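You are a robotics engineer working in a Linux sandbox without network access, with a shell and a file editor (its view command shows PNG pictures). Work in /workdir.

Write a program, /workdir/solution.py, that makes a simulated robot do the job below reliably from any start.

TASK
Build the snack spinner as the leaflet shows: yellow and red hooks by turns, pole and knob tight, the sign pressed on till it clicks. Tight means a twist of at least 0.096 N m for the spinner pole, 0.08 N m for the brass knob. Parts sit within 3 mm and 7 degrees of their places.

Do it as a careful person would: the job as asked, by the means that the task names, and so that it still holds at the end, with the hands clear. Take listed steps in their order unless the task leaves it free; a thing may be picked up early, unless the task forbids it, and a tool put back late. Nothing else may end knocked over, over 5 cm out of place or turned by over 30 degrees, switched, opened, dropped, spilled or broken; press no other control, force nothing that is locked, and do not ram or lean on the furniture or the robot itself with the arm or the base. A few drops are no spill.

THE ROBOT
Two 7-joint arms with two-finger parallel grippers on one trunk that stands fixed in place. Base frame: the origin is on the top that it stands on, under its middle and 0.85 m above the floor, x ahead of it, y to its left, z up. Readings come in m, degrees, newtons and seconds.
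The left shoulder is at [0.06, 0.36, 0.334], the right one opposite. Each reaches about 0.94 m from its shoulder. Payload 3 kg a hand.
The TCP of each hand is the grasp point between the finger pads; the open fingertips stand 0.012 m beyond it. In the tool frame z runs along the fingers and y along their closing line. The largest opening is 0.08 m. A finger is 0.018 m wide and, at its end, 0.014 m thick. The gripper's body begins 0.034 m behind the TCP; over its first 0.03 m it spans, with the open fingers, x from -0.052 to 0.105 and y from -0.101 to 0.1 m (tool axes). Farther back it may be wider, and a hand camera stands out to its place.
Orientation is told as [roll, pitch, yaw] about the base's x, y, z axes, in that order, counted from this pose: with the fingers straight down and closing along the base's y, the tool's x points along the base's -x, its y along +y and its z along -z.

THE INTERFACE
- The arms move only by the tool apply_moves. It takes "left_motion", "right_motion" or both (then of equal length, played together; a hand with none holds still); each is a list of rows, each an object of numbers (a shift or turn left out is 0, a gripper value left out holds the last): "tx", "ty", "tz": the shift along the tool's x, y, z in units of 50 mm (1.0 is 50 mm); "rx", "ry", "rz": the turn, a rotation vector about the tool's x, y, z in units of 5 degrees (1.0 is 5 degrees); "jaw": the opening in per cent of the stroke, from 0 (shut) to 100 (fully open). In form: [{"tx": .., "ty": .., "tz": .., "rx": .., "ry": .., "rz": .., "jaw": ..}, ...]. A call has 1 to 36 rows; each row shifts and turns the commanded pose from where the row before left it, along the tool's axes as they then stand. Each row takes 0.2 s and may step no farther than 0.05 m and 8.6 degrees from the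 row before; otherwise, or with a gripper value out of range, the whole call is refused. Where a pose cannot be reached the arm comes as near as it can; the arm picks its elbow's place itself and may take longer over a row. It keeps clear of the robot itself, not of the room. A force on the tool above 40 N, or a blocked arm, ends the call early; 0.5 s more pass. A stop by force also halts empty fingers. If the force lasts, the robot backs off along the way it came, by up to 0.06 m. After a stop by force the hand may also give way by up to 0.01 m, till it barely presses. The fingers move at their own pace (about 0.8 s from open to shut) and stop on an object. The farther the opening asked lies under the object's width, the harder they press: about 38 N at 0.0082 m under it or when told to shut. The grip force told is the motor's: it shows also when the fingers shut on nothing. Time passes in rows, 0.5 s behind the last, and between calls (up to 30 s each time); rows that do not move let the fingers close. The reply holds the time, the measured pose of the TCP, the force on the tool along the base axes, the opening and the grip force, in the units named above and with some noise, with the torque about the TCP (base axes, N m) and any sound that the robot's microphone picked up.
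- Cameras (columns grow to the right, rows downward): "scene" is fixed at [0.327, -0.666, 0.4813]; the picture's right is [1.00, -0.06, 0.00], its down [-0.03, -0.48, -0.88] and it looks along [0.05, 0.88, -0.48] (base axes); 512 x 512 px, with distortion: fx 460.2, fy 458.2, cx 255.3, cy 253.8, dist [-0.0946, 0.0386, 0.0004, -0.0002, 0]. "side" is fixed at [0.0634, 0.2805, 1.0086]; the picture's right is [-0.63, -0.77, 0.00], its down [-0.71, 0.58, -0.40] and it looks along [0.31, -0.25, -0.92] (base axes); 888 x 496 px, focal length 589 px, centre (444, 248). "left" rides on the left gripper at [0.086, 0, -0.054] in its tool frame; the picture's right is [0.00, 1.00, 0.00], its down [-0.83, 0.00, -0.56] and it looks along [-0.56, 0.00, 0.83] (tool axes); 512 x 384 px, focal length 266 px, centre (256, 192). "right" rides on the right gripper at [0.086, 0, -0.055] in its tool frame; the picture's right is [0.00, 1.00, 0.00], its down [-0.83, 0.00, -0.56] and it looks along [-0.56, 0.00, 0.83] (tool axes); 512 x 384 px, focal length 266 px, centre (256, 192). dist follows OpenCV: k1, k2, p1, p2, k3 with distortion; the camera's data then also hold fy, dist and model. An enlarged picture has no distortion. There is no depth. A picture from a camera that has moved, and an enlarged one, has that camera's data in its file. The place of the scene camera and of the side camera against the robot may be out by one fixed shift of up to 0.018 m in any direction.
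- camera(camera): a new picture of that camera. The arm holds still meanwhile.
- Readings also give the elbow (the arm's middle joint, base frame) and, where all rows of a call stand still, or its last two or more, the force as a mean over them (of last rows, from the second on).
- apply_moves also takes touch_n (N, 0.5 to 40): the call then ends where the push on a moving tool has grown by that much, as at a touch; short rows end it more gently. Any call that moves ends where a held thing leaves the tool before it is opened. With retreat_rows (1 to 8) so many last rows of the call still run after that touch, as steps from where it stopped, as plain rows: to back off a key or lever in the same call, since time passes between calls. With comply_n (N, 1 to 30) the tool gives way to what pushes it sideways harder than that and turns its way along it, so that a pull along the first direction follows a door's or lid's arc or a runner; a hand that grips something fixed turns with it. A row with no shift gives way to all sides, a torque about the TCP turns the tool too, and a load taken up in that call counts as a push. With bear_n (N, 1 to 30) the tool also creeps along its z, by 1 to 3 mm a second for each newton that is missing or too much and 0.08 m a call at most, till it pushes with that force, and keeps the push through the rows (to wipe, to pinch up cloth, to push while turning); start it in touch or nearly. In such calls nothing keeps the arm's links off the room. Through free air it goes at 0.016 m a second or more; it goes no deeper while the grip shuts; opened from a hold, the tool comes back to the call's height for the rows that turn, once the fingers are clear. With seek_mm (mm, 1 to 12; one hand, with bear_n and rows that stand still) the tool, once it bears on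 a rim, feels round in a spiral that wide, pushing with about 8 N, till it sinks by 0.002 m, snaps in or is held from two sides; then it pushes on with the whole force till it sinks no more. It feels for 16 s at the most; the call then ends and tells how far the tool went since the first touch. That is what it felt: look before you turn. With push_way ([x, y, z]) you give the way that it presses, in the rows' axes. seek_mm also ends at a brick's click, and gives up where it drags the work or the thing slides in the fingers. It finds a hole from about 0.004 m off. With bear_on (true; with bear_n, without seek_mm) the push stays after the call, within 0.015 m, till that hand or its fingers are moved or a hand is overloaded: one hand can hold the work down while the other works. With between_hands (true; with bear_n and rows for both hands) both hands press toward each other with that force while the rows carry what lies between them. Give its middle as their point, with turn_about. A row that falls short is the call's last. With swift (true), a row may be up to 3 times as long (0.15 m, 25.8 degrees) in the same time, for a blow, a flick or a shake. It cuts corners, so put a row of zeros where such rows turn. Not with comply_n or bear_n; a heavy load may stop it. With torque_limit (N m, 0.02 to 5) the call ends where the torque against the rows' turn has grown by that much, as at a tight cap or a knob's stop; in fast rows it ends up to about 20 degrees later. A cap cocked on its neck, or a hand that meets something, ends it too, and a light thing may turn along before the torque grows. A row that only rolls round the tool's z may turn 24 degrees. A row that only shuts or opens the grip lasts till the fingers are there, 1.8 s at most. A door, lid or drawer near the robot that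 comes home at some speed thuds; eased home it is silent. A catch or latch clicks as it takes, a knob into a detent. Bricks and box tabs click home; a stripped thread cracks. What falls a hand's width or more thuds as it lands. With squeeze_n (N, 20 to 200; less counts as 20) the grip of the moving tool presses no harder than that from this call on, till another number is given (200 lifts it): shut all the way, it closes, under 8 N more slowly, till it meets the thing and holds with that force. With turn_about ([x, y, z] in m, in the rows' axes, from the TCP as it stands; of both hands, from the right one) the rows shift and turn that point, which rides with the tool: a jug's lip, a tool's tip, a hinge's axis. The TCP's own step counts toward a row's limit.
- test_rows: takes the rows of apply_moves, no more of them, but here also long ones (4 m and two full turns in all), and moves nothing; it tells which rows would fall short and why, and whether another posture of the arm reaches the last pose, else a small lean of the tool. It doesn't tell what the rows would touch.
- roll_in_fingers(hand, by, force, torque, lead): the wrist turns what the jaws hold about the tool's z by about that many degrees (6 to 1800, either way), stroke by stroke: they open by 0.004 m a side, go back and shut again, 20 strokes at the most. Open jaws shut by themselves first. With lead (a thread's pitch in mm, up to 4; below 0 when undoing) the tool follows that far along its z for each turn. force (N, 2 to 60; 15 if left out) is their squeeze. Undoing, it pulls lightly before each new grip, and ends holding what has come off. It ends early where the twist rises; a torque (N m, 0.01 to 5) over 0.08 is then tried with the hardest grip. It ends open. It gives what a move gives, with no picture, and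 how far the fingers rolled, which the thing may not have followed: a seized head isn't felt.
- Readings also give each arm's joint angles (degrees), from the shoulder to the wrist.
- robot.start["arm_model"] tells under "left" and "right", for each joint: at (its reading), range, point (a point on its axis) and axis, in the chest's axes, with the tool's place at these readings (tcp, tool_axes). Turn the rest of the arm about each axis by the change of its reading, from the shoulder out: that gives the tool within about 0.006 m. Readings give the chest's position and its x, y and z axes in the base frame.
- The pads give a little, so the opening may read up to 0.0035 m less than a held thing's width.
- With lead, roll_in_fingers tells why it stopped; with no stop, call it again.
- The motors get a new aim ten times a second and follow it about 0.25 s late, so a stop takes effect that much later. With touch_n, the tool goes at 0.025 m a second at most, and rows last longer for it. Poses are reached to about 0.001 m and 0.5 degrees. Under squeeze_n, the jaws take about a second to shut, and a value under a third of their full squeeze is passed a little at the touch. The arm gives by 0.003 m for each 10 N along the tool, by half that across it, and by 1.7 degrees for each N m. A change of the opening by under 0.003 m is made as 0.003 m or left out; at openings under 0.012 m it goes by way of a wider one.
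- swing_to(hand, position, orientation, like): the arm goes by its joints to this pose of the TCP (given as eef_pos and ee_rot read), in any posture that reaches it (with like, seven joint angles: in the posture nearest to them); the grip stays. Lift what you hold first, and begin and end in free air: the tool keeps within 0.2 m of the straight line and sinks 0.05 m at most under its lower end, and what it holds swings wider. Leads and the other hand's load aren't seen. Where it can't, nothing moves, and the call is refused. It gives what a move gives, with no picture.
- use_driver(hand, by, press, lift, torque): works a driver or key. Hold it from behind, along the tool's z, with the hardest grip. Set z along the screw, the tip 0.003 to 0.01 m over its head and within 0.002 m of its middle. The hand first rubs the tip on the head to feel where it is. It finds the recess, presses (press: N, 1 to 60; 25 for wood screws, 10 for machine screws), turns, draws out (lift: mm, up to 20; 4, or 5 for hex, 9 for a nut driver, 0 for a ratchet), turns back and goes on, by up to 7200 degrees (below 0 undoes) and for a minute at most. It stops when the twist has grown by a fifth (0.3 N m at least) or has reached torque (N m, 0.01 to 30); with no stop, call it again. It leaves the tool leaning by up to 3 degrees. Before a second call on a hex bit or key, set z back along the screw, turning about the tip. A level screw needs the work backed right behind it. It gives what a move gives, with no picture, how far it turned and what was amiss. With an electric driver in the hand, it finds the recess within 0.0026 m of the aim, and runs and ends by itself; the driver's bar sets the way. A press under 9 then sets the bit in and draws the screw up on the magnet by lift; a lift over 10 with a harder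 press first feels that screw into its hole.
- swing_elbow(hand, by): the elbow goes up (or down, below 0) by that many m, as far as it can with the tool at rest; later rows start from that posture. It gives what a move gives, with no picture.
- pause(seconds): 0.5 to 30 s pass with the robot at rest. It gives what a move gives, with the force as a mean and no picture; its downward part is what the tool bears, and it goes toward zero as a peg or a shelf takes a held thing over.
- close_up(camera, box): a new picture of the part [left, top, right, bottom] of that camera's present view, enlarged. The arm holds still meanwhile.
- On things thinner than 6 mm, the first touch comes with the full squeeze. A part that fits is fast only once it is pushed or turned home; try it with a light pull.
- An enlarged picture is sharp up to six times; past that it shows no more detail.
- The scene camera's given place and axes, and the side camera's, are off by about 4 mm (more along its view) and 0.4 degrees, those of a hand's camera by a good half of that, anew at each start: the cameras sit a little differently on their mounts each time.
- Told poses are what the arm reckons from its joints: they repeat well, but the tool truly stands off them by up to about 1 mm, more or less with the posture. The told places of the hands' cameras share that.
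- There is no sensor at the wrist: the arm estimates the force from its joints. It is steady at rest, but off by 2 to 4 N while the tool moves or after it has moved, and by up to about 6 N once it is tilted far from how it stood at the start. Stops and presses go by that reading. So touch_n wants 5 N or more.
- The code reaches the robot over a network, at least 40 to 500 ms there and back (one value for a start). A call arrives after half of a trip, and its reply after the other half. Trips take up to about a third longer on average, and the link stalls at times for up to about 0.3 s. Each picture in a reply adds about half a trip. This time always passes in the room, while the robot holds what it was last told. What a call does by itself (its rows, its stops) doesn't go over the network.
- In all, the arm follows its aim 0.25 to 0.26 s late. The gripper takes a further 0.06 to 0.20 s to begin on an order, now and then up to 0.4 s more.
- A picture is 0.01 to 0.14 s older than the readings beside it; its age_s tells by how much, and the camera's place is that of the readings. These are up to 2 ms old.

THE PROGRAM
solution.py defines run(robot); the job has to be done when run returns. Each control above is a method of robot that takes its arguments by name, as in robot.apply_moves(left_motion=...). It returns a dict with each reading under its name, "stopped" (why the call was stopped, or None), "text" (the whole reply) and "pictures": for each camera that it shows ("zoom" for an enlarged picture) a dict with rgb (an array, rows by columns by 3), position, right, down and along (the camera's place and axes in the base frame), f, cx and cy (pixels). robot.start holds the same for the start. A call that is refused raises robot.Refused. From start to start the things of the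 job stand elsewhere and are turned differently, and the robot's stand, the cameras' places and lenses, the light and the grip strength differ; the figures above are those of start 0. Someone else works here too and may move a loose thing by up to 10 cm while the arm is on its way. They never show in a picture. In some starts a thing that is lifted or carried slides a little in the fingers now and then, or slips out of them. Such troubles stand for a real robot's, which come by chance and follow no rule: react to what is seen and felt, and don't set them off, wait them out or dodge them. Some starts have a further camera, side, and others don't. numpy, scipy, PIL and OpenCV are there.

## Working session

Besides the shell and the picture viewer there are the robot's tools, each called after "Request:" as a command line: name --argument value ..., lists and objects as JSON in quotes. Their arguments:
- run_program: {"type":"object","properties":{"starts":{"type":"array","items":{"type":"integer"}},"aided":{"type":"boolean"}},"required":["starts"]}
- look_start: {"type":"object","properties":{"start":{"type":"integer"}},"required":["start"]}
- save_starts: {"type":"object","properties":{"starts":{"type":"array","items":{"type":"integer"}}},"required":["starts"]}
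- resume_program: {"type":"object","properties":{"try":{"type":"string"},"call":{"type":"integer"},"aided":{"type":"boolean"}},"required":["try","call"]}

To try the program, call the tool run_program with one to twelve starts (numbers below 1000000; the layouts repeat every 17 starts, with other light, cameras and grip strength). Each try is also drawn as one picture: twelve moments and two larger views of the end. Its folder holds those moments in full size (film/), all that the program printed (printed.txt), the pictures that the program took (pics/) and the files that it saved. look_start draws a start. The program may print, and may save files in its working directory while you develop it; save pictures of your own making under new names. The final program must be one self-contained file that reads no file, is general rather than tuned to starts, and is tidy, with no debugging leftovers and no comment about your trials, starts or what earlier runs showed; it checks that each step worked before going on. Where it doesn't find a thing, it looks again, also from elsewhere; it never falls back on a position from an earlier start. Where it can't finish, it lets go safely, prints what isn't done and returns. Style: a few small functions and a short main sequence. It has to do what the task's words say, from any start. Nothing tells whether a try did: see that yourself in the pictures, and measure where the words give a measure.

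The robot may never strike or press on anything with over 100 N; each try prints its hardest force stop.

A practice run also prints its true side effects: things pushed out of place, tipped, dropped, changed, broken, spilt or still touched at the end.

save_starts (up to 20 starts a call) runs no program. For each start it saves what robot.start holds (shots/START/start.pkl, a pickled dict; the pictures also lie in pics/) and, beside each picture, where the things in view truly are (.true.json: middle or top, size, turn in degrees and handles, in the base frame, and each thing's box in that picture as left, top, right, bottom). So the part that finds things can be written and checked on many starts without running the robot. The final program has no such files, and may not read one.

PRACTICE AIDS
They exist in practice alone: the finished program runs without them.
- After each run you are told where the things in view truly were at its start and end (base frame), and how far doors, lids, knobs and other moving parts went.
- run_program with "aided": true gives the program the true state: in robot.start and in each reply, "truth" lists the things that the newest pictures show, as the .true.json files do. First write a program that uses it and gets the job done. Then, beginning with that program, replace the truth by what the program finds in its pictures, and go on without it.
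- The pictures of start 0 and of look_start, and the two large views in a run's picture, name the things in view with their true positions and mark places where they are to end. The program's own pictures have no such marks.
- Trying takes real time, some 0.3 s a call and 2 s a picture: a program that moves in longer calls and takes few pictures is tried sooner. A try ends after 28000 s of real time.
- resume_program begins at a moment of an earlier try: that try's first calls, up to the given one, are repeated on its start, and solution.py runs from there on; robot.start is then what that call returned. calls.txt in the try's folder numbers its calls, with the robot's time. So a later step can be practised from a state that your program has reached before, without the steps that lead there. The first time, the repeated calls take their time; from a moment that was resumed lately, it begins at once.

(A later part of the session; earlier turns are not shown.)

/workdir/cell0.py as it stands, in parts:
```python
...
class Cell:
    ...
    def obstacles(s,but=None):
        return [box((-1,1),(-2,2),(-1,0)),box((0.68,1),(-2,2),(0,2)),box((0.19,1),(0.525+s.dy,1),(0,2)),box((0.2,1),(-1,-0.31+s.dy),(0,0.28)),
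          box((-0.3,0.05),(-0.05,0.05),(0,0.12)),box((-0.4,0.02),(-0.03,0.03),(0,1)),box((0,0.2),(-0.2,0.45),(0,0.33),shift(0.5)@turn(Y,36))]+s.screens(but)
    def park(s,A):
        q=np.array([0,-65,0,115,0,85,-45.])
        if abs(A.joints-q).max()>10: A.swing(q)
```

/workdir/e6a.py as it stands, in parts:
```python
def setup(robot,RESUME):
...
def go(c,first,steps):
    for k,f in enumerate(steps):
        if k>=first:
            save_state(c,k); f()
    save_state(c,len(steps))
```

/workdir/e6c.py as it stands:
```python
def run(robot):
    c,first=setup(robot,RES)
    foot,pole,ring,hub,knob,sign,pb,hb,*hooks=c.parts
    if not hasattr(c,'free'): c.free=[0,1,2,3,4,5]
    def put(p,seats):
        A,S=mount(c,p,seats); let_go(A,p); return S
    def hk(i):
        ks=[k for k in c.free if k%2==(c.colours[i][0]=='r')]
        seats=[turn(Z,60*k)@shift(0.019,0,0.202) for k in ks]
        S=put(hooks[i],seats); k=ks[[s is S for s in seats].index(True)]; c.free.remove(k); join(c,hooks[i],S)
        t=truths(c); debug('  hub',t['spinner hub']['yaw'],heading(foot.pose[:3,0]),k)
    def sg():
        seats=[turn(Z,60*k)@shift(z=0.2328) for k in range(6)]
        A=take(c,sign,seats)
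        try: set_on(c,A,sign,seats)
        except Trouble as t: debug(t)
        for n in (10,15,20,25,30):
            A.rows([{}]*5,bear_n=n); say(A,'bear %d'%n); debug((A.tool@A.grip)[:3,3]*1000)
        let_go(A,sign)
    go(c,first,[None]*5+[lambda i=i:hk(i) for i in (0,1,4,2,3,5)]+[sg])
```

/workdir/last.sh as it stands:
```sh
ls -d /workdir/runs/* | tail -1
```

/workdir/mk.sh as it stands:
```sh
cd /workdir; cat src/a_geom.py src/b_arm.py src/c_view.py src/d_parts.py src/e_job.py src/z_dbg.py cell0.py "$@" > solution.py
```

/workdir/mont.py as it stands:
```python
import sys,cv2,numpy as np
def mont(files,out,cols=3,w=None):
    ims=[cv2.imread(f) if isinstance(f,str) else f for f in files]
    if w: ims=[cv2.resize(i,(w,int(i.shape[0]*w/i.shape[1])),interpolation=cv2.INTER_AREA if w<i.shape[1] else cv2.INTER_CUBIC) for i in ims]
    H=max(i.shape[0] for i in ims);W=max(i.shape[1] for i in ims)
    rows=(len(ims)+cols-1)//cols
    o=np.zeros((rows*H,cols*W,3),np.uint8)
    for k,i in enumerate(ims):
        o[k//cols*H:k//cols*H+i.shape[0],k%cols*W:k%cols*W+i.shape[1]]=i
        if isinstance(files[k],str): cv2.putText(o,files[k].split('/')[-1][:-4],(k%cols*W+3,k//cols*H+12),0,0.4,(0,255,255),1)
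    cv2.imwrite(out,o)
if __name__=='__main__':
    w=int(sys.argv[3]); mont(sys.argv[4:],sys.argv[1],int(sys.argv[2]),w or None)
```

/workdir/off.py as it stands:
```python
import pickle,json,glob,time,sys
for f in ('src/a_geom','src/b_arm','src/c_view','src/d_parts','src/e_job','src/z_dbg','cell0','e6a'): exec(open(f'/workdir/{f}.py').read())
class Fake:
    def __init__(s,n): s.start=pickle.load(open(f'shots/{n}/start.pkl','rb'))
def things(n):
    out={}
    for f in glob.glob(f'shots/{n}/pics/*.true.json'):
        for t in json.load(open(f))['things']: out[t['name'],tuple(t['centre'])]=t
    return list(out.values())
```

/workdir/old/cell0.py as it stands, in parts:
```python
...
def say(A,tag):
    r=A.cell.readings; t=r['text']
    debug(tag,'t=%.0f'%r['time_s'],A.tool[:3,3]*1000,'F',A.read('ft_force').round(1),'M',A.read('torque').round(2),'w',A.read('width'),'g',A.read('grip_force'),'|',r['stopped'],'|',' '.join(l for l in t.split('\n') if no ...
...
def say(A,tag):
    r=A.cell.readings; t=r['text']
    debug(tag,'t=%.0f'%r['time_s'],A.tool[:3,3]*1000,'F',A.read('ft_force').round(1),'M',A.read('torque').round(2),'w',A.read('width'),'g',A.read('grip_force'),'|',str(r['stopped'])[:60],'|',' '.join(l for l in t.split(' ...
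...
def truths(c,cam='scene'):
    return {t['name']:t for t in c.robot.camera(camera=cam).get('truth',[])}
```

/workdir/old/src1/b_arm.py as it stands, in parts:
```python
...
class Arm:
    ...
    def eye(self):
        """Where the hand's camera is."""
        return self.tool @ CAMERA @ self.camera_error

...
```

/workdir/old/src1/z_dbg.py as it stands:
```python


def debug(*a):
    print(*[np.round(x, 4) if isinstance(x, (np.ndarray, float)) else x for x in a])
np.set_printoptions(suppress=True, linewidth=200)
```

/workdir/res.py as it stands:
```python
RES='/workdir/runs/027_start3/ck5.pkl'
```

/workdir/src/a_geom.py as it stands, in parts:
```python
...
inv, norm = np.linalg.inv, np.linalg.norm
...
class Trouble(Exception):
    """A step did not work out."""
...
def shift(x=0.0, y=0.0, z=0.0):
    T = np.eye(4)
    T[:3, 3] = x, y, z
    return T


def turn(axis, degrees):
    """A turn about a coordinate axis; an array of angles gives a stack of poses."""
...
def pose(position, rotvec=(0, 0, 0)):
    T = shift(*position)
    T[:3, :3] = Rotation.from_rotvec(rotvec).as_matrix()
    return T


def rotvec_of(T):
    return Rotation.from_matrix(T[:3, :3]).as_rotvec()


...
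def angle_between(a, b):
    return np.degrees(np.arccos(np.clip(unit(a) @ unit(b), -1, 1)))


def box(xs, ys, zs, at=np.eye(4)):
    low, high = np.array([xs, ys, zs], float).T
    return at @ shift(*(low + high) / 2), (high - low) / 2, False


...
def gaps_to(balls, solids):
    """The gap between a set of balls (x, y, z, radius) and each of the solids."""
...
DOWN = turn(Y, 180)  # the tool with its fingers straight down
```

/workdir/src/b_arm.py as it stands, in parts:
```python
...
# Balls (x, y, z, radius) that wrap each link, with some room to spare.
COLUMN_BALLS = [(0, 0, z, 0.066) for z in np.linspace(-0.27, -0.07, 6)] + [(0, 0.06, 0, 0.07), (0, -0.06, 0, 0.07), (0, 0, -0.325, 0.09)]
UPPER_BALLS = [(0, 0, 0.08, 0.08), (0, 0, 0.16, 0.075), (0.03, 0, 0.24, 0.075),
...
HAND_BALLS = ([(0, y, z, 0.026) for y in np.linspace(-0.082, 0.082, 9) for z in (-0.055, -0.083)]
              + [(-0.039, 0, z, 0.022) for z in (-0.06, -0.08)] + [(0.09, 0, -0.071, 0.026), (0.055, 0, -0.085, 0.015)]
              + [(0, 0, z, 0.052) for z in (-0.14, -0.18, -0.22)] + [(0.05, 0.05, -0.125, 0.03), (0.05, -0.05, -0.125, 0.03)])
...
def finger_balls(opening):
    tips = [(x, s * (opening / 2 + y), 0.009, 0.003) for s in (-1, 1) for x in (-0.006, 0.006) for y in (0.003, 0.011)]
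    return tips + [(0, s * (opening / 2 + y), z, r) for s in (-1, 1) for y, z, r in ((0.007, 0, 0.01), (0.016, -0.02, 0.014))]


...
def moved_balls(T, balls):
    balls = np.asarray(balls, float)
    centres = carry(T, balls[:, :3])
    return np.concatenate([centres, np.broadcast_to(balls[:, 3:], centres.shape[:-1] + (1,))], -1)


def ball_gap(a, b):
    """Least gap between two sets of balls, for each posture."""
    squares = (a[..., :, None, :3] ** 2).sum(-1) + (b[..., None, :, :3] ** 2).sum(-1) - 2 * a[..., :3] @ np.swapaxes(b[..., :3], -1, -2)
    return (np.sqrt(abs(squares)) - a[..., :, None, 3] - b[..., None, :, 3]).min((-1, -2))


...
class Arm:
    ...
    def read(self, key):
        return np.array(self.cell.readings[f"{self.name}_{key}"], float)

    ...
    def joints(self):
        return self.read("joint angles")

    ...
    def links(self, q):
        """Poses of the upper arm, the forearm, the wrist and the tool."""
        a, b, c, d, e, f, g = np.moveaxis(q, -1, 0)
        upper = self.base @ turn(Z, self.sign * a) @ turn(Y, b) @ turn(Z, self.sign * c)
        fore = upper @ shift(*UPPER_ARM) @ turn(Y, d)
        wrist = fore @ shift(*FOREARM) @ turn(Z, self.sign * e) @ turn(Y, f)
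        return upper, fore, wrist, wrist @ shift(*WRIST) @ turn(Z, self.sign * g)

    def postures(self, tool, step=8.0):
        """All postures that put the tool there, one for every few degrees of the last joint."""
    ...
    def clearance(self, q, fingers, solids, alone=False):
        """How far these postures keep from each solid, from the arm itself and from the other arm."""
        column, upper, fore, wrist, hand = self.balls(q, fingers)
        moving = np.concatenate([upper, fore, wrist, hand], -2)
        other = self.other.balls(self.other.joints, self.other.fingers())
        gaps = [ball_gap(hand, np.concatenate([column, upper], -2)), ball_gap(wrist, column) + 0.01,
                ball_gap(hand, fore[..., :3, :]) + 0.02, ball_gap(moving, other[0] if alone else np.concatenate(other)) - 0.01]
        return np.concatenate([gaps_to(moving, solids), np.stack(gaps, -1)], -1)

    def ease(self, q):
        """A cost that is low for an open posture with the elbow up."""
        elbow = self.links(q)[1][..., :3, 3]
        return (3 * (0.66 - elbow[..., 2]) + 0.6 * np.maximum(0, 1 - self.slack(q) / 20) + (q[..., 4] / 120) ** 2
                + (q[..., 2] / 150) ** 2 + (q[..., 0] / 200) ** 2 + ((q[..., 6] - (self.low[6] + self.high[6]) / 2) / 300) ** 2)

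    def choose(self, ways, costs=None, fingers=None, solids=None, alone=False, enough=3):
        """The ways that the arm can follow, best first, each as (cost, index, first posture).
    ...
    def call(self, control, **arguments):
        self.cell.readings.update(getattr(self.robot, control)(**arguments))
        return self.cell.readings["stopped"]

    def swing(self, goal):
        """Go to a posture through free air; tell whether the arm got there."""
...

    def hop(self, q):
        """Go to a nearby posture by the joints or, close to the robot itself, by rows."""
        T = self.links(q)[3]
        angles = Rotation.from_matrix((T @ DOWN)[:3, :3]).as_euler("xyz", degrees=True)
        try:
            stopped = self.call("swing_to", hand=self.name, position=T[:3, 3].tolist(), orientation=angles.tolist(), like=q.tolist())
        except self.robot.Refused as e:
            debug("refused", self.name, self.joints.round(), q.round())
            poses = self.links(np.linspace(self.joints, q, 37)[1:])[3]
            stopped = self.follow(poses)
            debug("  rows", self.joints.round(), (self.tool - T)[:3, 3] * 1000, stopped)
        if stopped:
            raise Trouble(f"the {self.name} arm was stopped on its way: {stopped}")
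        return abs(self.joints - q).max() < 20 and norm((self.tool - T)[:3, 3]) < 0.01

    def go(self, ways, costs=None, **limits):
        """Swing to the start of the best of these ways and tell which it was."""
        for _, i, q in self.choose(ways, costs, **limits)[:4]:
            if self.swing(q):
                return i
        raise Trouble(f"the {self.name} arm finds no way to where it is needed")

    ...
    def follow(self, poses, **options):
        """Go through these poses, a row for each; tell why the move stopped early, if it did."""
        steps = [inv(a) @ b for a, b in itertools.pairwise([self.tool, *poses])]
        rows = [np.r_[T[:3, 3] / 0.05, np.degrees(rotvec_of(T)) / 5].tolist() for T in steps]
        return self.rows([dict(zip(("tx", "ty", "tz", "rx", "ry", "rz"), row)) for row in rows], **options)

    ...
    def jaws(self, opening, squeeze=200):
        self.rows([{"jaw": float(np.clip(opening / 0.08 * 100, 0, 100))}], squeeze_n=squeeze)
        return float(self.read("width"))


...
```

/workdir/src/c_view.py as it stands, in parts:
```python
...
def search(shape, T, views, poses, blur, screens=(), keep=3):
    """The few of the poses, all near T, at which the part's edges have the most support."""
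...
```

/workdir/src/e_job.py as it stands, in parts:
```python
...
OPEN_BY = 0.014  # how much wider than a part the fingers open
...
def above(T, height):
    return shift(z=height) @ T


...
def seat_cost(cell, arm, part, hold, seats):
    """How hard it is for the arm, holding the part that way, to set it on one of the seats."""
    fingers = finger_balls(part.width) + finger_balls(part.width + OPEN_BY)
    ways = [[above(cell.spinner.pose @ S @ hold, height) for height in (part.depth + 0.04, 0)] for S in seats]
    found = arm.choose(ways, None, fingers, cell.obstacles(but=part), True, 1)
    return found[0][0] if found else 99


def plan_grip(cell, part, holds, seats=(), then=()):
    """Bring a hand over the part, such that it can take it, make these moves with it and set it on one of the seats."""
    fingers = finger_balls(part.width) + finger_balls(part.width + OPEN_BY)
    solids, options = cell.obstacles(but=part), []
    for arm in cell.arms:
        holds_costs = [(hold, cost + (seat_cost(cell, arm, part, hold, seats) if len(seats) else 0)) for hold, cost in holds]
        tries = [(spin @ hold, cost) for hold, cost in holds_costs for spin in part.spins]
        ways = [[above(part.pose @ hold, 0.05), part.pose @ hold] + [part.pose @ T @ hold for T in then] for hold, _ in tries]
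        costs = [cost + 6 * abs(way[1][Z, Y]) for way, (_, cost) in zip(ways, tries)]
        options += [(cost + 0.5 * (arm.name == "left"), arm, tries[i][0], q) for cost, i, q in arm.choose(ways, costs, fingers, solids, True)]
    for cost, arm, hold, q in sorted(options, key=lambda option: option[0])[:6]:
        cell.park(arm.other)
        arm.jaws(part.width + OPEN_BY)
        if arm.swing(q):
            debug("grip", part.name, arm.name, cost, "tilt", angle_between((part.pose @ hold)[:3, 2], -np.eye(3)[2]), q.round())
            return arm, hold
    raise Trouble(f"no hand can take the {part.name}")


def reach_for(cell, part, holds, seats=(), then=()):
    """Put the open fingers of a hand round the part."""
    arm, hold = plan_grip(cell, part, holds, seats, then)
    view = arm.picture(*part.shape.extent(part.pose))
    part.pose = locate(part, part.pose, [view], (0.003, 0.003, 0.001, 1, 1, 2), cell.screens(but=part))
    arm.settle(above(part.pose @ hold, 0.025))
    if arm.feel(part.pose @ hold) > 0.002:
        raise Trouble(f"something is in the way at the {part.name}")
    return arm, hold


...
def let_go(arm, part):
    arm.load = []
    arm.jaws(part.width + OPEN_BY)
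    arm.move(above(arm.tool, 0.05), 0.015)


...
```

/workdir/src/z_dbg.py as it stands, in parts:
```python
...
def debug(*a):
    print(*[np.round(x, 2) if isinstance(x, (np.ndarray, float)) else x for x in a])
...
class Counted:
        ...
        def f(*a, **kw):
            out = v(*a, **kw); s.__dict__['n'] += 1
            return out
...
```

Request:
resume_program --try "027_start3" --call 424

```text
start 3: the program ran to its end; ended at 558 s after 15 calls; force stops 2, the hardest at 68 N; side effects: none; picture: runs/032_start3/film.png
truly, at the start (base frame, m): spinner foot middle [0.274, 0.104, 0.018], turned -131.0 degrees; bearing ring middle [0.259, -0.153, 0.014], turned 135.0 degrees; spinner hub middle [0.356, -0.095, 0.021], turned -87.0 degrees; yellow hook middle [0.245, 0.354, 0.023], turned -90.0 degrees; yellow hook middle [0.285, 0.354, 0.023], turned -90.0 degrees; red hook middle [0.325, 0.354, 0.023], turned -90.0 degrees; red hook middle [0.365, 0.354, 0.023], turned -90.0 degrees; yellow hook middle [0.405, 0.354, 0.023], turned -90.0 degrees; red hook middle [0.445, 0.354, 0.023], turned -90.0 degrees; spinner pole middle [0.389, -0.163, 0.106], turned -87.0 degrees; brass knob middle [0.325, -0.174, 0.023], turned 39.0 degrees; snack sign middle [0.447, -0.116, 0.042], turned -87.0 degrees; spinner leaflet middle [0.62, 0.066, 0.133], turned -88.0 degrees; right curtain middle [0.176, 0.723, 0.359], slid to 0.6446 (shut 0.0, open 0.806); hook board middle [0.345, 0.35, 0.011], turned -90.0 degrees; bean packet middle [0.18, 0.59, 0.06], turned -90.0 degrees
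truly, at the end (base frame, m): spinner foot middle [0.274, 0.104, 0.018], turned -132.0 degrees; bearing ring middle [0.274, 0.104, 0.176], turned -131.0 degrees; spinner hub middle [0.274, 0.104, 0.191], turned -71.0 degrees; yellow hook middle [0.245, 0.354, 0.023], turned -90.0 degrees; yellow hook middle [0.285, 0.354, 0.023], turned -90.0 degrees; red hook middle [0.325, 0.354, 0.023], turned -90.0 degrees; red hook middle [0.365, 0.354, 0.023], turned -90.0 degrees; yellow hook middle [0.405, 0.354, 0.023], turned -90.0 degrees; red hook middle [0.445, 0.354, 0.023], turned -90.0 degrees; spinner pole middle [0.274, 0.104, 0.118], turned 63.0 degrees; brass knob middle [0.274, 0.104, 0.224], turned -24.0 degrees; snack sign middle [0.449, -0.117, 0.042], turned -86.0 degrees; hook board middle [0.345, 0.35, 0.011], turned -90.0 degrees; bean packet middle [0.18, 0.59, 0.06], turned -90.0 degrees; spinner leaflet middle [0.62, 0.066, 0.133], turned -88.0 degrees; bean packet middle [0.18, 0.59, -0.085], turned -84.0 degrees
truly, parts that move: right curtain slides from 0 (shut) to 806 (open) mm: 644.6 at the start, 644.6 to 644.6 on the way, 644.6 at the end
left [  0. -45.   0. 115.   0.  85. -45.] True [  1. -45.  -0. 115.  -0.  85. -45.] [0.39 0.36 0.67] [-0.11  0.36  0.62]
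left [  0. -50.   0. 115.   0.  85. -45.] True [  1. -50.  -0. 115.  -0.  85. -45.] [0.36 0.36 0.7 ] [-0.13  0.36  0.6 ]
left [  0. -55.   0. 115.   0.  85. -45.] True [  1. -55.  -0. 115.  -1.  85. -44.] [0.33 0.36 0.73] [-0.15  0.36  0.58]
left [  0. -60.   0. 115.   0.  85. -45.] True [  1. -60.  -0. 115.  -1.  85. -44.] [0.3  0.36 0.75] [-0.17  0.36  0.56]
left [  0. -65.   0. 115.   0.  85. -45.] True [  1. -65.  -0. 115.  -1.  85. -44.] [0.26 0.36 0.77] [-0.19  0.36  0.54]
left [  5. -65.  10. 115.  10.  85. -45.] True [  6. -65.  10. 115.   9.  85. -44.] [0.24 0.23 0.76] [-0.19  0.37  0.54]
left [  0. -45.   0.  90.   0.  85. -45.] True [ -0. -45.   0.  90.   0.  85. -45.] [0.32 0.36 0.88] [-0.11  0.36  0.62]
left [  0. -45.   0.  70.   0.  85. -45.] True [  0. -45.   0.  80.   0.  85. -45.] [0.21 0.36 1.01] [-0.11  0.36  0.62]
left [  0. -30.   0.  60.   0.  85. -45.] True [ -0. -47.   0.  83.   0.  80. -44.] [0.32 0.36 1.01] [-0.03  0.36  0.65]
left [  0. -45.   0.  90.   0.  85. -45.] True [  0. -45.   0.  90.  -0.  85. -45.] [0.32 0.36 0.88] [-0.11  0.36  0.62]
[ 53.  40.  18.  82. -13.  60. -17.] [-0. -1.  0.]
{'stopped': None, 'text': "right hand would fall short: row 2 (row 2: the arm would meet the robot's body; short by 0.031 m and 0.0 degrees; no clear posture reaches the last pose from here; it does with the tool turned by [21.0, 21.0, 0.0] degrees about the base axes)", 'right hand would fall short': "row 2 (row 2: the arm would meet the robot's body; short by 0.031 m and 0.0 degrees; no clear posture reaches the last pose from here; it does with the tool turned by [21.0, 21.0, 0.0] degrees about the base axes)"}
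[  44.   42.   30.   82.  -22.   62. -192.] [-0.  1.  0.]
{'stopped': None, 'text': "right hand would fall short: row 2 (row 2: the arm would meet the robot's body; short by 0.027 m and 0.0 degrees; no clear posture reaches the last pose from here; it does with the tool turned by [21.0, 21.0, 0.0] degrees about the base axes)", 'right hand would fall short': "row 2 (row 2: the arm would meet the robot's body; short by 0.027 m and 0.0 degrees; no clear posture reaches the last pose from here; it does with the tool turned by [21.0, 21.0, 0.0] degrees about the base axes)"}
```

```bash
cd /workdir && cut -c1-900 $(sh last.sh)/printed.txt | head -16
```

```text
left [  0. -45.   0. 115.   0.  85. -45.] True [  1. -45.  -0. 115.  -0.  85. -45.] [0.39 0.36 0.67] [-0.11  0.36  0.62]
left [  0. -50.   0. 115.   0.  85. -45.] True [  1. -50.  -0. 115.  -0.  85. -45.] [0.36 0.36 0.7 ] [-0.13  0.36  0.6 ]
left [  0. -55.   0. 115.   0.  85. -45.] True [  1. -55.  -0. 115.  -1.  85. -44.] [0.33 0.36 0.73] [-0.15  0.36  0.58]
left [  0. -60.   0. 115.   0.  85. -45.] True [  1. -60.  -0. 115.  -1.  85. -44.] [0.3  0.36 0.75] [-0.17  0.36  0.56]
left [  0. -65.   0. 115.   0.  85. -45.] True [  1. -65.  -0. 115.  -1.  85. -44.] [0.26 0.36 0.77] [-0.19  0.36  0.54]
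left [  5. -65.  10. 115.  10.  85. -45.] True [  6. -65.  10. 115.   9.  85. -44.] [0.24 0.23 0.76] [-0.19  0.37  0.54]
left [  0. -45.   0.  90.   0.  85. -45.] True [ -0. -45.   0.  90.   0.  85. -45.] [0.32 0.36 0.88] [-0.11  0.36  0.62]
left [  0. -45.   0.  70.   0.  85. -45.] True [  0. -45.   0.  80.   0.  85. -45.] [0.21 0.36 1.01] [-0.11  0.36  0.62]
left [  0. -30.   0.  60.   0.  85. -45.] True [ -0. -47.   0.  83.   0.  80. -44.] [0.32 0.36 1.01] [-0.03  0.36  0.65]
left [  0. -45.   0.  90.   0.  85. -45.] True [  0. -45.   0.  90.  -0.  85. -45.] [0.32 0.36 0.88] [-0.11  0.36  0.62]
[ 53.  40.  18.  82. -13.  60. -17.] [-0. -1.  0.]
{'stopped': None, 'text': "right hand would fall short: row 2 (row 2: the arm would meet the robot's body; short by 0.031 m and 0.0 degrees; no clear posture reaches the last pose from here; it does with the tool turned by [21.0, 21.0, 0.0] degrees about the base axes)", 'right hand would fall short': "row 2 (row 2: the arm would meet the robot's body; short by 0.031 m and 0.0 degrees; no clear posture reaches the last pose from here; it does with the tool turned by [21.0, 21.0, 0.0] degrees about the base axes)"}
[  44.   42.   30.   82.  -22.   62. -192.] [-0.  1.  0.]
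{'stopped': None, 'text': "right hand would fall short: row 2 (row 2: the arm would meet the robot's body; short by 0.027 m and 0.0 degrees; no clear posture reaches the last pose from here; it does with the tool turned by [21.0, 21.0, 0.0] degrees about the base axes)", 'right hand would fall short': "row 2 (row 2: the arm would meet the robot's body; short by 0.027 m and 0.0 degrees; no clear posture reaches the last pose from here; it does with the tool turned by [21.0, 21.0, 0.0] degrees about the base axes)"}
```

```bash
cd /workdir && cat > e7.py <<'E'
import re
def trows(A,poses):
    steps=[inv(a)@b for a,b in itertools.pairwise([A.tool,*poses])]
    rows=[dict(zip(("tx","ty","tz","rx","ry","rz"),np.r_[T[:3,3]/0.05,np.degrees(rotvec_of(T))/5].tolist())) for T in steps]
    return A.robot.test_rows(**{A.name+'_motion':rows})
def run(robot):
    c,first=setup(robot,RES); R,L=c.arms
    L.swing(np.array([0,-45,0,115,0,85,-45.])); L.swing(np.array([0,-60,0,125,0,85,-45.]))
    data=[]
    for yaw in (90,-90):
        R.go([[shift(0.35,0.3,0.2)@turn(Z,yaw)@DOWN]])
        for tilt in (0,30,60,-30,-60):
          for dyaw,roll in ((0,0),(12,0),(-12,0),(0,10)):
            O=turn(Y,roll)@turn(X,tilt)@turn(Z,yaw+dyaw)@DOWN
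            out=[]
            for z in (0.035,0.08):
              for y in (0.30,0.34,0.37,0.40,0.44):
                t=trows(R,[shift(0.34,y,0.15)@O,shift(0.32,y,z)@O,shift(0.19,y,z)@O])['text']
                m=re.search(r'row (\d): ([^;]*); short by ([\d.]+) m and ([\d.]+)',t)
                data.append((yaw,tilt,dyaw,roll,z,y,t))
                out.append('-' if not m else ('%d'%(190+1000*float(m[3])) if m[1]=='3' and 'body' in m[2] else 'x'))
              out.append('|')
            debug(yaw,tilt,dyaw,roll,*out)
    pickle.dump(data,open('data.pkl','wb'))
E
sh mk.sh e6a.py res.py e7.py; python3 mont.py /tmp/m.png 2 512 $(ls runs/032_start3/film/* | tail -1) shots/7/pics/000_scene.png shots/16/pics/000_scene.png shots/1/pics/000_scene.png
```

```text
(no output)
```

Request:
resume_program --try "027_start3" --call 424

```text
start 3: the program ran to its end; ended at 612 s after 405 calls; force stops 0; side effects: none; picture: runs/033_start3/film.png
truly, at the start (base frame, m): spinner foot middle [0.274, 0.104, 0.018], turned -131.0 degrees; bearing ring middle [0.259, -0.153, 0.014], turned 135.0 degrees; spinner hub middle [0.356, -0.095, 0.021], turned -87.0 degrees; yellow hook middle [0.245, 0.354, 0.023], turned -90.0 degrees; yellow hook middle [0.285, 0.354, 0.023], turned -90.0 degrees; red hook middle [0.325, 0.354, 0.023], turned -90.0 degrees; red hook middle [0.365, 0.354, 0.023], turned -90.0 degrees; yellow hook middle [0.405, 0.354, 0.023], turned -90.0 degrees; red hook middle [0.445, 0.354, 0.023], turned -90.0 degrees; spinner pole middle [0.389, -0.163, 0.106], turned -87.0 degrees; brass knob middle [0.325, -0.174, 0.023], turned 39.0 degrees; snack sign middle [0.447, -0.116, 0.042], turned -87.0 degrees; spinner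 leaflet middle [0.62, 0.066, 0.133], turned -88.0 degrees; right curtain middle [0.176, 0.723, 0.359], slid to 0.6446 (shut 0.0, open 0.806); hook board middle [0.345, 0.35, 0.011], turned -90.0 degrees; bean packet middle [0.18, 0.59, 0.06], turned -90.0 degrees
truly, at the end (base frame, m): spinner foot middle [0.274, 0.104, 0.018], turned -132.0 degrees; bearing ring middle [0.274, 0.104, 0.176], turned -131.0 degrees; spinner hub middle [0.274, 0.104, 0.191], turned -71.0 degrees; yellow hook middle [0.245, 0.354, 0.023], turned -90.0 degrees; yellow hook middle [0.285, 0.354, 0.023], turned -90.0 degrees; red hook middle [0.325, 0.354, 0.023], turned -90.0 degrees; red hook middle [0.365, 0.354, 0.023], turned -90.0 degrees; yellow hook middle [0.405, 0.354, 0.023], turned -90.0 degrees; red hook middle [0.445, 0.354, 0.023], turned -90.0 degrees; spinner pole middle [0.274, 0.104, 0.118], turned 63.0 degrees; brass knob middle [0.274, 0.104, 0.224], turned -24.0 degrees; snack sign middle [0.449, -0.117, 0.042], turned -86.0 degrees; hook board middle [0.345, 0.35, 0.011], turned -90.0 degrees; bean packet middle [0.18, 0.59, 0.06], turned -90.0 degrees; spinner leaflet middle [0.62, 0.066, 0.133], turned -88.0 degrees; bean packet middle [0.18, 0.59, -0.085], turned -84.0 degrees
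truly, parts that move: right curtain slides from 0 (shut) to 806 (open) mm: 644.6 at the start, 644.6 to 644.6 on the way, 644.6 at the end
90 0 0 0 254 266 266 x x | 254 264 264 x x |
90 0 12 0 244 262 264 x x | 244 262 264 x x |
90 0 -12 0 259 264 262 x x | 258 264 262 x x |
90 0 0 10 246 254 254 x x | 246 254 254 x x |
90 30 0 0 239 260 264 267 260 | 239 260 264 266 256 |
90 30 12 0 221 254 263 265 277 | 221 254 263 264 262 |
90 30 -12 0 246 259 265 263 254 | 246 259 264 262 244 |
90 30 0 10 229 251 255 255 243 | 229 251 255 255 243 |
90 60 0 0 218 x 262 264 266 | 218 x 262 264 266 |
90 60 12 0 202 x 260 263 265 | 202 x 260 263 275 |
90 60 -12 0 224 x 262 264 265 | 224 x 262 264 264 |
90 60 0 10 212 246 255 259 256 | 212 246 255 259 256 |
90 -30 0 0 x x x x x | x x x x x |
90 -30 12 0 x x x x x | x x x x x |
90 -30 -12 0 x x x x x | x x x x x |
90 -30 0 10 x x x x x | x x x x x |
90 -60 0 0 x x x x x | x x x x x |
90 -60 12 0 x x x x x | x x x x x |
90 -60 -12 0 x x x x x | x x x x x |
90 -60 0 10 x x x x x | x x x x x |
-90 0 0 0 256 263 263 x x | 256 263 263 x x |
-90 0 12 0 246 263 264 x x | 246 263 263 x x |
-90 0 -12 0 256 264 262 x x | 256 264 262 x x |
-90 0 0 10 246 254 254 x x | 246 254 254 x x |
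-90 30 0 0 240 260 263 263 264 | 240 260 263 263 255 |
-90 30 12 0 221 255 263 263 254 | 221 255 263 263 254 |
-90 30 -12 0 246 260 265 262 266 | 246 260 265 262 250 |
-90 30 0 10 229 251 255 256 244 | 229 251 255 256 244 |
-90 60 0 0 217 252 262 263 259 | 217 x 262 263 259 |
-90 60 12 0 201 246 260 265 261 | 201 x 260 265 261 |
-90 60 -12 0 224 x 262 265 261 | 224 253 262 265 261 |
-90 60 0 10 212 246 257 261 255 | 212 244 257 261 255 |
-90 -30 0 0 x x x x x | x x x x x |
-90 -30 12 0 x x x x x | x x x x x |
-90 -30 -12 0 x x x x x | x x x x x |
-90 -30 0 10 x x x x x | x x x x x |
-90 -60 0 0 x x x x x | x x x x x |
-90 -60 12 0 x x x x x | x x x x x |
-90 -60 -12 0 x x x x x | x x x x x |
-90 -60 0 10 x x x x x | x x x x x |
```

```bash
cd /workdir && cut -c1-200 $(sh last.sh)/printed.txt | head -20
```

```text
90 0 0 0 254 266 266 x x | 254 264 264 x x |
90 0 12 0 244 262 264 x x | 244 262 264 x x |
90 0 -12 0 259 264 262 x x | 258 264 262 x x |
90 0 0 10 246 254 254 x x | 246 254 254 x x |
90 30 0 0 239 260 264 267 260 | 239 260 264 266 256 |
90 30 12 0 221 254 263 265 277 | 221 254 263 264 262 |
90 30 -12 0 246 259 265 263 254 | 246 259 264 262 244 |
90 30 0 10 229 251 255 255 243 | 229 251 255 255 243 |
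90 60 0 0 218 x 262 264 266 | 218 x 262 264 266 |
90 60 12 0 202 x 260 263 265 | 202 x 260 263 275 |
90 60 -12 0 224 x 262 264 265 | 224 x 262 264 264 |
90 60 0 10 212 246 255 259 256 | 212 246 255 259 256 |
90 -30 0 0 x x x x x | x x x x x |
90 -30 12 0 x x x x x | x x x x x |
90 -30 -12 0 x x x x x | x x x x x |
90 -30 0 10 x x x x x | x x x x x |
90 -60 0 0 x x x x x | x x x x x |
90 -60 12 0 x x x x x | x x x x x |
90 -60 -12 0 x x x x x | x x x x x |
90 -60 0 10 x x x x x | x x x x x |
```

View /tmp/m.png

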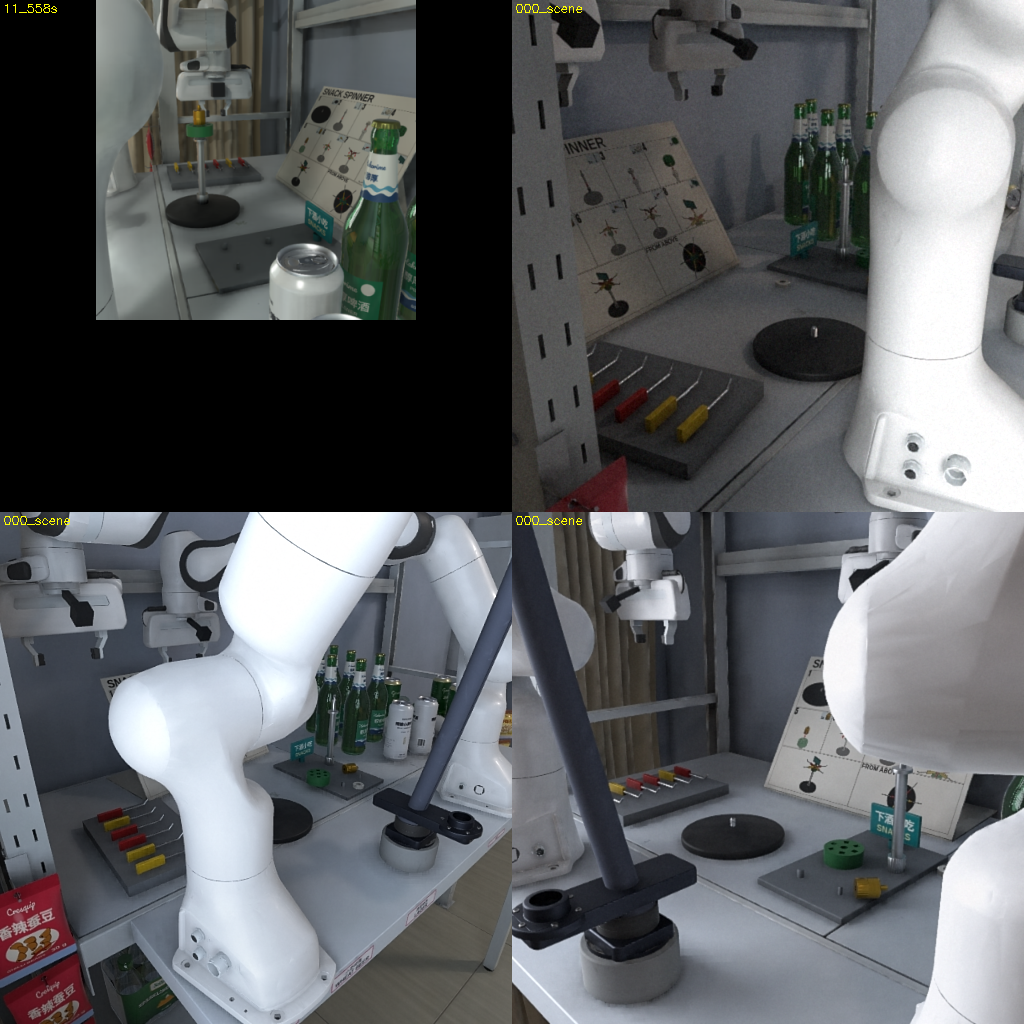

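```bash
cd /workdir && python3 - <<'E'
s=open('src/b_arm.py').read()
s=s.replace('''COLUMN_BALLS = [(0, 0, z, 0.066) for z in np.linspace(-0.27, -0.07, 6)] + [(0, 0.06, 0, 0.07), (0, -0.06, 0, 0.07), (0, 0, -0.325, 0.09)]''',
'''COLUMN_BALLS = [(0, 0, z, 0.094) for z in np.linspace(-0.33, -0.05, 8)] + [(0, 0.06, 0, 0.08), (0, -0.06, 0, 0.08)]''')
s=s.replace("gaps = [ball_gap(hand, np.concatenate([column, upper], -2)), ball_gap(wrist, column) + 0.01,","gaps = [ball_gap(hand, np.concatenate([column, upper], -2)) - 0.01, ball_gap(wrist, column) + 0.01,")
a=s.index('    def hop(self'); b=s.index('    def go(self')
s=s[:a]+'''    def hop(self, q):
        """Go to a nearby posture by the joints or, where the robot declines that, by rows."""
        T = self.links(q)[3]
        angles = Rotation.from_matrix((T @ DOWN)[:3, :3]).as_euler("xyz", degrees=True)
        try:
            stopped = self.call("swing_to", hand=self.name, position=T[:3, 3].tolist(), orientation=angles.tolist(), like=q.tolist())
        except self.robot.Refused as e:
            debug("refused", self.name, self.joints.round(), q.round())
            if abs(q - self.joints).max() > 25:
                return self.hop((q + self.joints) / 2) and self.hop(q)
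            stopped = self.follow(self.links(np.linspace(self.joints, q, 17)[1:])[3])
            debug("  rows", self.joints.round(), (self.tool - T)[:3, 3] * 1000, stopped)
        if stopped:
            raise Trouble(f"the {self.name} arm was stopped on its way: {stopped}")
        return abs(self.joints - q).max() < 20 and norm((self.tool - T)[:3, 3]) < 0.01

'''+s[b:]
open('src/b_arm.py','w').write(s)
s=open('cell0.py').read()
s=s.replace("return [box((-1,1),(-2,2),(-1,0)),","return [box((0.12,1),(-2,2),(0.9,2)),box((-1,1),(-2,2),(-1,0)),").replace("[0,-65,0,115,0,85,-45.]","[0,-60,0,125,0,85,-45.]")
open('cell0.py','w').write(s)
s=open('src/e_job.py').read()
a=s.index('def plan_grip'); b=s.index('def reach_for')
s=s[:a]+'''def grip_options(cell, part, holds, seats=(), then=()):
    """Ways to take the part, make these moves with it and set it on one of the seats, as (cost, arm, hold, posture)."""
    fingers = finger_balls(part.width) + finger_balls(part.width + OPEN_BY)
    solids, options = cell.obstacles(but=part), []
    for arm in cell.arms:
        holds_costs = [(hold, cost + (seat_cost(cell, arm, part, hold, seats) if len(seats) else 0)) for hold, cost in holds]
        tries = [(spin @ hold, cost) for hold, cost in holds_costs for spin in part.spins]
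        ways = [[above(part.pose @ hold, 0.05), part.pose @ hold] + [part.pose @ T @ hold for T in then] for hold, _ in tries]
        costs = [cost + 6 * abs(way[1][Z, Y]) for way, (_, cost) in zip(ways, tries)]
        options += [(cost + 0.5 * (arm.name == "left"), arm, tries[i][0], q) for cost, i, q in arm.choose(ways, costs, fingers, solids, True)]
    return sorted(options, key=lambda option: option[0])


def plan_grip(cell, part, holds, seats=(), then=()):
    """Bring a hand over the part."""
    for cost, arm, hold, q in grip_options(cell, part, holds, seats, then)[:6]:
        cell.park(arm.other)
        arm.jaws(part.width + OPEN_BY)
        if arm.swing(q):
            debug("grip", part.name, arm.name, cost, "tilt", angle_between((part.pose @ hold)[:3, 2], -np.eye(3)[2]), q.round())
            return arm, hold
    raise Trouble(f"no hand can take the {part.name}")


'''+s[b:]
s+='''

def guide(cell, hook, moves):
    """Straddle a hook with the fingers and lead it, and what it sits in, through these moves of the base frame."""
    arm, _ = reach_for(cell, hook, hook.holds, then=[inv(hook.pose) @ M @ hook.pose for M in moves[len(moves) // 2 - 1::len(moves) // 2]])
    arm.jaws(hook.width + 0.004)
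    stopped = arm.follow(moves @ arm.tool); say(arm, "guided")
    let_go(arm, hook)
'''
open('src/e_job.py','w').write(s)
s=open('e6c.py').read()
s=s.replace("    def hk(i):\n","""    def hk(i):
        if i==0:
            for d in (0,0.01,0.02,0.03,0.04):
                P=hooks[0].pose; hooks[0].pose=shift(d)@P; o=grip_options(c,hooks[0],hooks[0].holds); hooks[0].pose=P
                debug(d,[(round(x[0],1),x[1].name) for x in o])
                if o: break
            d+=0.005
            guide(c,hooks[2],np.array([shift(x) for x in np.linspace(0,d+0.002,11)[1:]]))
            for p in hooks+[hb]: p.pose=shift(d)@p.pose
            t=truths(c); debug(t['hook board'])
""")
open('e6c.py','w').write(s)
E
sh mk.sh e6a.py res.py e6c.py
```

```text
(no output)
```

Request:
resume_program --try "027_start3" --call 424 --aided true

```text
start 3: the program crashed; ended at 538 s after 0 calls; force stops 0; side effects: none; picture: runs/034_start3/film.png
truly, at the start (base frame, m): spinner foot middle [0.274, 0.104, 0.018], turned -131.0 degrees; bearing ring middle [0.259, -0.153, 0.014], turned 135.0 degrees; spinner hub middle [0.356, -0.095, 0.021], turned -87.0 degrees; yellow hook middle [0.245, 0.354, 0.023], turned -90.0 degrees; yellow hook middle [0.285, 0.354, 0.023], turned -90.0 degrees; red hook middle [0.325, 0.354, 0.023], turned -90.0 degrees; red hook middle [0.365, 0.354, 0.023], turned -90.0 degrees; yellow hook middle [0.405, 0.354, 0.023], turned -90.0 degrees; red hook middle [0.445, 0.354, 0.023], turned -90.0 degrees; spinner pole middle [0.389, -0.163, 0.106], turned -87.0 degrees; brass knob middle [0.325, -0.174, 0.023], turned 39.0 degrees; snack sign middle [0.447, -0.116, 0.042], turned -87.0 degrees; spinner leaflet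 middle [0.62, 0.066, 0.133], turned -88.0 degrees; right curtain middle [0.176, 0.723, 0.359], slid to 0.6446 (shut 0.0, open 0.806); hook board middle [0.345, 0.35, 0.011], turned -90.0 degrees; bean packet middle [0.18, 0.59, 0.06], turned -90.0 degrees
truly, at the end (base frame, m): spinner foot middle [0.274, 0.104, 0.018], turned -132.0 degrees; bearing ring middle [0.274, 0.104, 0.176], turned -131.0 degrees; spinner hub middle [0.274, 0.104, 0.191], turned -71.0 degrees; yellow hook middle [0.245, 0.354, 0.023], turned -90.0 degrees; yellow hook middle [0.285, 0.354, 0.023], turned -90.0 degrees; red hook middle [0.325, 0.354, 0.023], turned -90.0 degrees; red hook middle [0.365, 0.354, 0.023], turned -90.0 degrees; yellow hook middle [0.405, 0.354, 0.023], turned -90.0 degrees; red hook middle [0.445, 0.354, 0.023], turned -90.0 degrees; spinner pole middle [0.274, 0.104, 0.118], turned 63.0 degrees; brass knob middle [0.274, 0.104, 0.224], turned -24.0 degrees; snack sign middle [0.449, -0.117, 0.042], turned -86.0 degrees; pole board middle [0.36, -0.123, 0.011], turned -86.0 degrees; hook board middle [0.345, 0.35, 0.011], turned -90.0 degrees; spinner leaflet middle [0.62, 0.066, 0.133], turned -88.0 degrees; right curtain middle [0.176, 0.723, 0.359], slid to 0.6446 (shut 0.0, open 0.806)
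truly, parts that move: right curtain slides from 0 (shut) to 806 (open) mm: 644.6 at the start, 644.6 to 644.6 on the way, 644.6 at the end
== checkpoint 5 call 424 t 537.8
0 []
0.01 []
0.02 []
0.03 []
0.04 []
Traceback (most recent call last):
  File "solution.py", line 976, in run
    go(c,first,[None]*5+[lambda i=i:hk(i) for i in (0,1,4,2,3,5)]+[sg])
    ~~^^^^^^^^^^^^^^^^^^^^^^^^^^^^^^^^^^^^^^^^^^^^^^^^^^^^^^^^^^^^^^^^^
  File "solution.py", line 945, in go
    save_state(c,k); f()
                     ~^^
  File "solution.py", line 976, in <lambda>
    go(c,first,[None]*5+[lambda i=i:hk(i) for i in (0,1,4,2,3,5)]+[sg])
                                    ~~^^^
  File "solution.py", line 961, in hk
    guide(c,hooks[2],np.array([shift(x) for x in np.linspace(0,d+0.002,11)[1:]]))
    ~~~~~^^^^^^^^^^^^^^^^^^^^^^^^^^^^^^^^^^^^^^^^^^^^^^^^^^^^^^^^^^^^^^^^^^^^^^^^
  File "solution.py", line 853, in guide
    arm, _ = reach_for(cell, hook, hook.holds, then=[inv(hook.pose) @ M @ hook.pose for M in moves[len(moves) // 2 - 1::len(moves) // 2]])
             ~~~~~~~~~^^^^^^^^^^^^^^^^^^^^^^^^^^^^^^^^^^^^^^^^^^^^^^^^^^^^^^^^^^^^^^^^^^^^^^^^^^^^^^^^^^^^^^^^^^^^^^^^^^^^^^^^^^^^^^^^^^^^
  File "solution.py", line 721, in reach_for
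    arm, hold = plan_grip(cell, part, holds, seats, then)
                ~~~~~~~~~^^^^^^^^^^^^^^^^^^^^^^^^^^^^^^^^
  File "solution.py", line 716, in plan_grip
    raise Trouble(f"no hand can take the {part.name}")
<run_path>.Trouble: no hand can take the hook
```

```bash
cd /workdir && cut -c1-200 $(sh last.sh)/printed.txt | head -90
```

```text
== checkpoint 5 call 424 t 537.8
0 []
0.01 []
0.02 []
0.03 []
0.04 []
Traceback (most recent call last):
  File "solution.py", line 976, in run
    go(c,first,[None]*5+[lambda i=i:hk(i) for i in (0,1,4,2,3,5)]+[sg])
    ~~^^^^^^^^^^^^^^^^^^^^^^^^^^^^^^^^^^^^^^^^^^^^^^^^^^^^^^^^^^^^^^^^^
  File "solution.py", line 945, in go
    save_state(c,k); f()
                     ~^^
  File "solution.py", line 976, in <lambda>
    go(c,first,[None]*5+[lambda i=i:hk(i) for i in (0,1,4,2,3,5)]+[sg])
                                    ~~^^^
  File "solution.py", line 961, in hk
    guide(c,hooks[2],np.array([shift(x) for x in np.linspace(0,d+0.002,11)[1:]]))
    ~~~~~^^^^^^^^^^^^^^^^^^^^^^^^^^^^^^^^^^^^^^^^^^^^^^^^^^^^^^^^^^^^^^^^^^^^^^^^
  File "solution.py", line 853, in guide
    arm, _ = reach_for(cell, hook, hook.holds, then=[inv(hook.pose) @ M @ hook.pose for M in moves[len(moves) // 2 - 1::len(moves) // 2]])
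             ~~~~~~~~~^^^^^^^^^^^^^^^^^^^^^^^^^^^^^^^^^^^^^^^^^^^^^^^^^^^^^^^^^^^^^^^^^^^^^^^^^^^^^^^^^^^^^^^^^^^^^^^^^^^^^^^^^^^^^^^^^^^^
  File "solution.py", line 721, in reach_for
    arm, hold = plan_grip(cell, part, holds, seats, then)
                ~~~~~~~~~^^^^^^^^^^^^^^^^^^^^^^^^^^^^^^^^
  File "solution.py", line 716, in plan_grip
    raise Trouble(f"no hand can take the {part.name}")
<run_path>.Trouble: no hand can take the hook
```

```bash
cd /workdir && cat > t.py <<'E'
exec(open('off.py').read())
c,_=setup(Fake(3),'runs/027_start3/ck5.pkl'); R,L=c.arms
foot,pole,ring,hub,knob,sign,pb,hb,*hooks=c.parts
for i in (1,2,5):
  h=hooks[i]; sol=c.obstacles(but=h); fingers = finger_balls(h.width) + finger_balls(h.width + OPEN_BY)
  for hold,k in h.holds:
    T=h.pose@hold; q=R.postures(T)
    g=gaps_to(moved_balls(T,HAND_BALLS),sol); f=gaps_to(moved_balls(T,fingers),sol)
    s='%d z=%s x=%s hand %.3f@%d fing %.4f@%d'%(i,T[:3,2].round(1),T[:3,0].round(1),g.min(),g.argmin(),f.min(),f.argmin())
    if len(q):
        q=q[np.argsort(R.ease(q))[:14]]; cl=R.clearance(q,[],sol,True); b=cl.min(1).argmax(); s+=' arm %.3f@%d/%d %s'%(cl[b].min(),cl[b].argmin(),len(sol),q[b].round())
    print(s)
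  print([(round(x[0],1),x[1].name) for x in grip_options(c,h,h.holds)])
E
python3 t.py
```

```text
1 z=[ 0. -0. -1.] x=[-0.  1. -0.] hand 0.028@31 fing 0.0025@30 arm 0.009@54/51 [  67.   64.    9.   62.  -10.   54. -193.]
1 z=[-0.   0.3 -1. ] x=[-0.   1.   0.3] hand 0.028@31 fing 0.0032@30 arm 0.001@20/51 [  69.   56.    4.   81.    2.   29. -201.]
1 z=[ 0.  -0.3 -1. ] x=[-0.   1.  -0.3] hand 0.020@3 fing 0.0032@30
1 z=[-0.   0.5 -0.9] x=[-0.   0.9  0.5] hand 0.026@31 fing 0.0036@30 arm -0.047@18/51 [  33.   71.   46.   85.  -72.   22. -161.]
1 z=[ 0.  -0.5 -0.9] x=[-0.   0.9 -0.5] hand -0.012@3 fing 0.0036@30
1 z=[ 0.  0. -1.] x=[-0. -1. -0.] hand 0.028@31 fing 0.0025@30 arm 0.014@54/51 [ 62.  65.  18.  62. -19.  56.  -9.]
1 z=[-0.  -0.3 -1. ] x=[-0.  -1.   0.3] hand 0.028@31 fing 0.0032@30
1 z=[ 0.   0.3 -1. ] x=[-0.  -1.  -0.3] hand 0.028@31 fing 0.0032@30 arm 0.006@20/51 [ 73.  56.  -0.  81.   9.  29. -25.]
1 z=[-0.  -0.5 -0.9] x=[-0.  -0.9  0.5] hand -0.012@3 fing 0.0036@30
1 z=[ 0.   0.5 -0.9] x=[-0.  -0.9 -0.5] hand 0.012@30 fing 0.0036@30 arm -0.004@20/51 [ 71.  55.   4.  89.  33.   9. -49.]
[(np.float64(2.2), 'right'), (np.float64(2.8), 'right'), (np.float64(3.7), 'left'), (np.float64(4.1), 'left'), (np.float64(4.1), 'right'), (np.float64(4.4), 'left'), (np.float64(5.6), 'left'), (np.float64(5.8), 'right'), (np.float64(5.9), 'left')]
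2 z=[ 0. -0. -1.] x=[-0.  1. -0.] hand 0.028@31 fing 0.0025@30 arm 0.020@21/51 [  72.   67.   -3.   55.    3.   57. -201.]
2 z=[-0.   0.3 -1. ] x=[-0.   1.   0.3] hand 0.028@31 fing 0.0032@30 arm -0.009@20/51 [  63.   59.    9.   76.   -3.   31. -201.]
2 z=[ 0.  -0.3 -1. ] x=[-0.   1.  -0.3] hand 0.020@3 fing 0.0032@30
2 z=[-0.   0.5 -0.9] x=[-0.   0.9  0.5] hand 0.026@31 fing 0.0036@30 arm -0.031@18/51 [  31.   73.   47.   81.  -67.   23. -169.]
2 z=[ 0.  -0.5 -0.9] x=[-0.   0.9 -0.5] hand -0.012@3 fing 0.0036@30
2 z=[ 0.  0. -1.] x=[-0. -1. -0.] hand 0.028@31 fing 0.0025@30 arm 0.013@21/51 [ 66.  68.   7.  55.  -8.  58. -17.]
2 z=[-0.  -0.3 -1. ] x=[-0.  -1.   0.3] hand 0.028@31 fing 0.0032@30
2 z=[ 0.   0.3 -1. ] x=[-0.  -1.  -0.3] hand 0.028@31 fing 0.0032@30 arm 0.004@20/51 [ 75.  59.  -7.  76.  19.  33. -33.]
2 z=[-0.  -0.5 -0.9] x=[-0.  -0.9  0.5] hand -0.012@3 fing 0.0036@30
2 z=[ 0.   0.5 -0.9] x=[-0.  -0.9 -0.5] hand 0.012@30 fing 0.0036@30 arm -0.012@20/51 [ 73.  57.  -1.  84.  43.  14. -57.]
[(np.float64(2.2), 'right'), (np.float64(2.9), 'right'), (np.float64(3.6), 'left'), (np.float64(4.1), 'left'), (np.float64(4.4), 'left'), (np.float64(4.5), 'right'), (np.float64(4.7), 'left'), (np.float64(5.6), 'left')]
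5 z=[ 0. -0. -1.] x=[-0.  1. -0.] hand 0.005@7 fing 0.0025@30
5 z=[-0.   0.3 -1. ] x=[-0.   1.   0.3] hand 0.005@7 fing 0.0032@30 arm 0.005@7/51 [  45.   77.   32.   49.  -30.   47. -201.]
5 z=[ 0.  -0.3 -1. ] x=[-0.   1.  -0.3] hand 0.005@7 fing 0.0032@30
5 z=[-0.   0.5 -0.9] x=[-0.   0.9  0.5] hand 0.003@7 fing 0.0036@30 arm 0.003@7/51 [  30.   81.   50.   64.  -53.   30. -193.]
5 z=[ 0.  -0.5 -0.9] x=[-0.   0.9 -0.5] hand -0.012@3 fing 0.0036@30
5 z=[ 0.  0. -1.] x=[-0. -1. -0.] hand 0.005@7 fing 0.0025@30
5 z=[-0.  -0.3 -1. ] x=[-0.  -1.   0.3] hand 0.005@7 fing 0.0032@30
5 z=[ 0.   0.3 -1. ] x=[-0.  -1.  -0.3] hand 0.005@7 fing 0.0032@30 arm 0.005@7/51 [ 50.  74.  22.  50. -18.  46. -25.]
5 z=[-0.  -0.5 -0.9] x=[-0.  -0.9  0.5] hand -0.012@3 fing 0.0036@30
5 z=[ 0.   0.5 -0.9] x=[-0.  -0.9 -0.5] hand 0.003@7 fing 0.0036@30 arm 0.003@7/51 [ 44.  69.  25.  68. -10.  22. -33.]
[(np.float64(3.0), 'left'), (np.float64(3.2), 'left'), (np.float64(3.3), 'left'), (np.float64(3.6), 'left'), (np.float64(3.7), 'left'), (np.float64(4.0), 'right'), (np.float64(4.8), 'right')]
```

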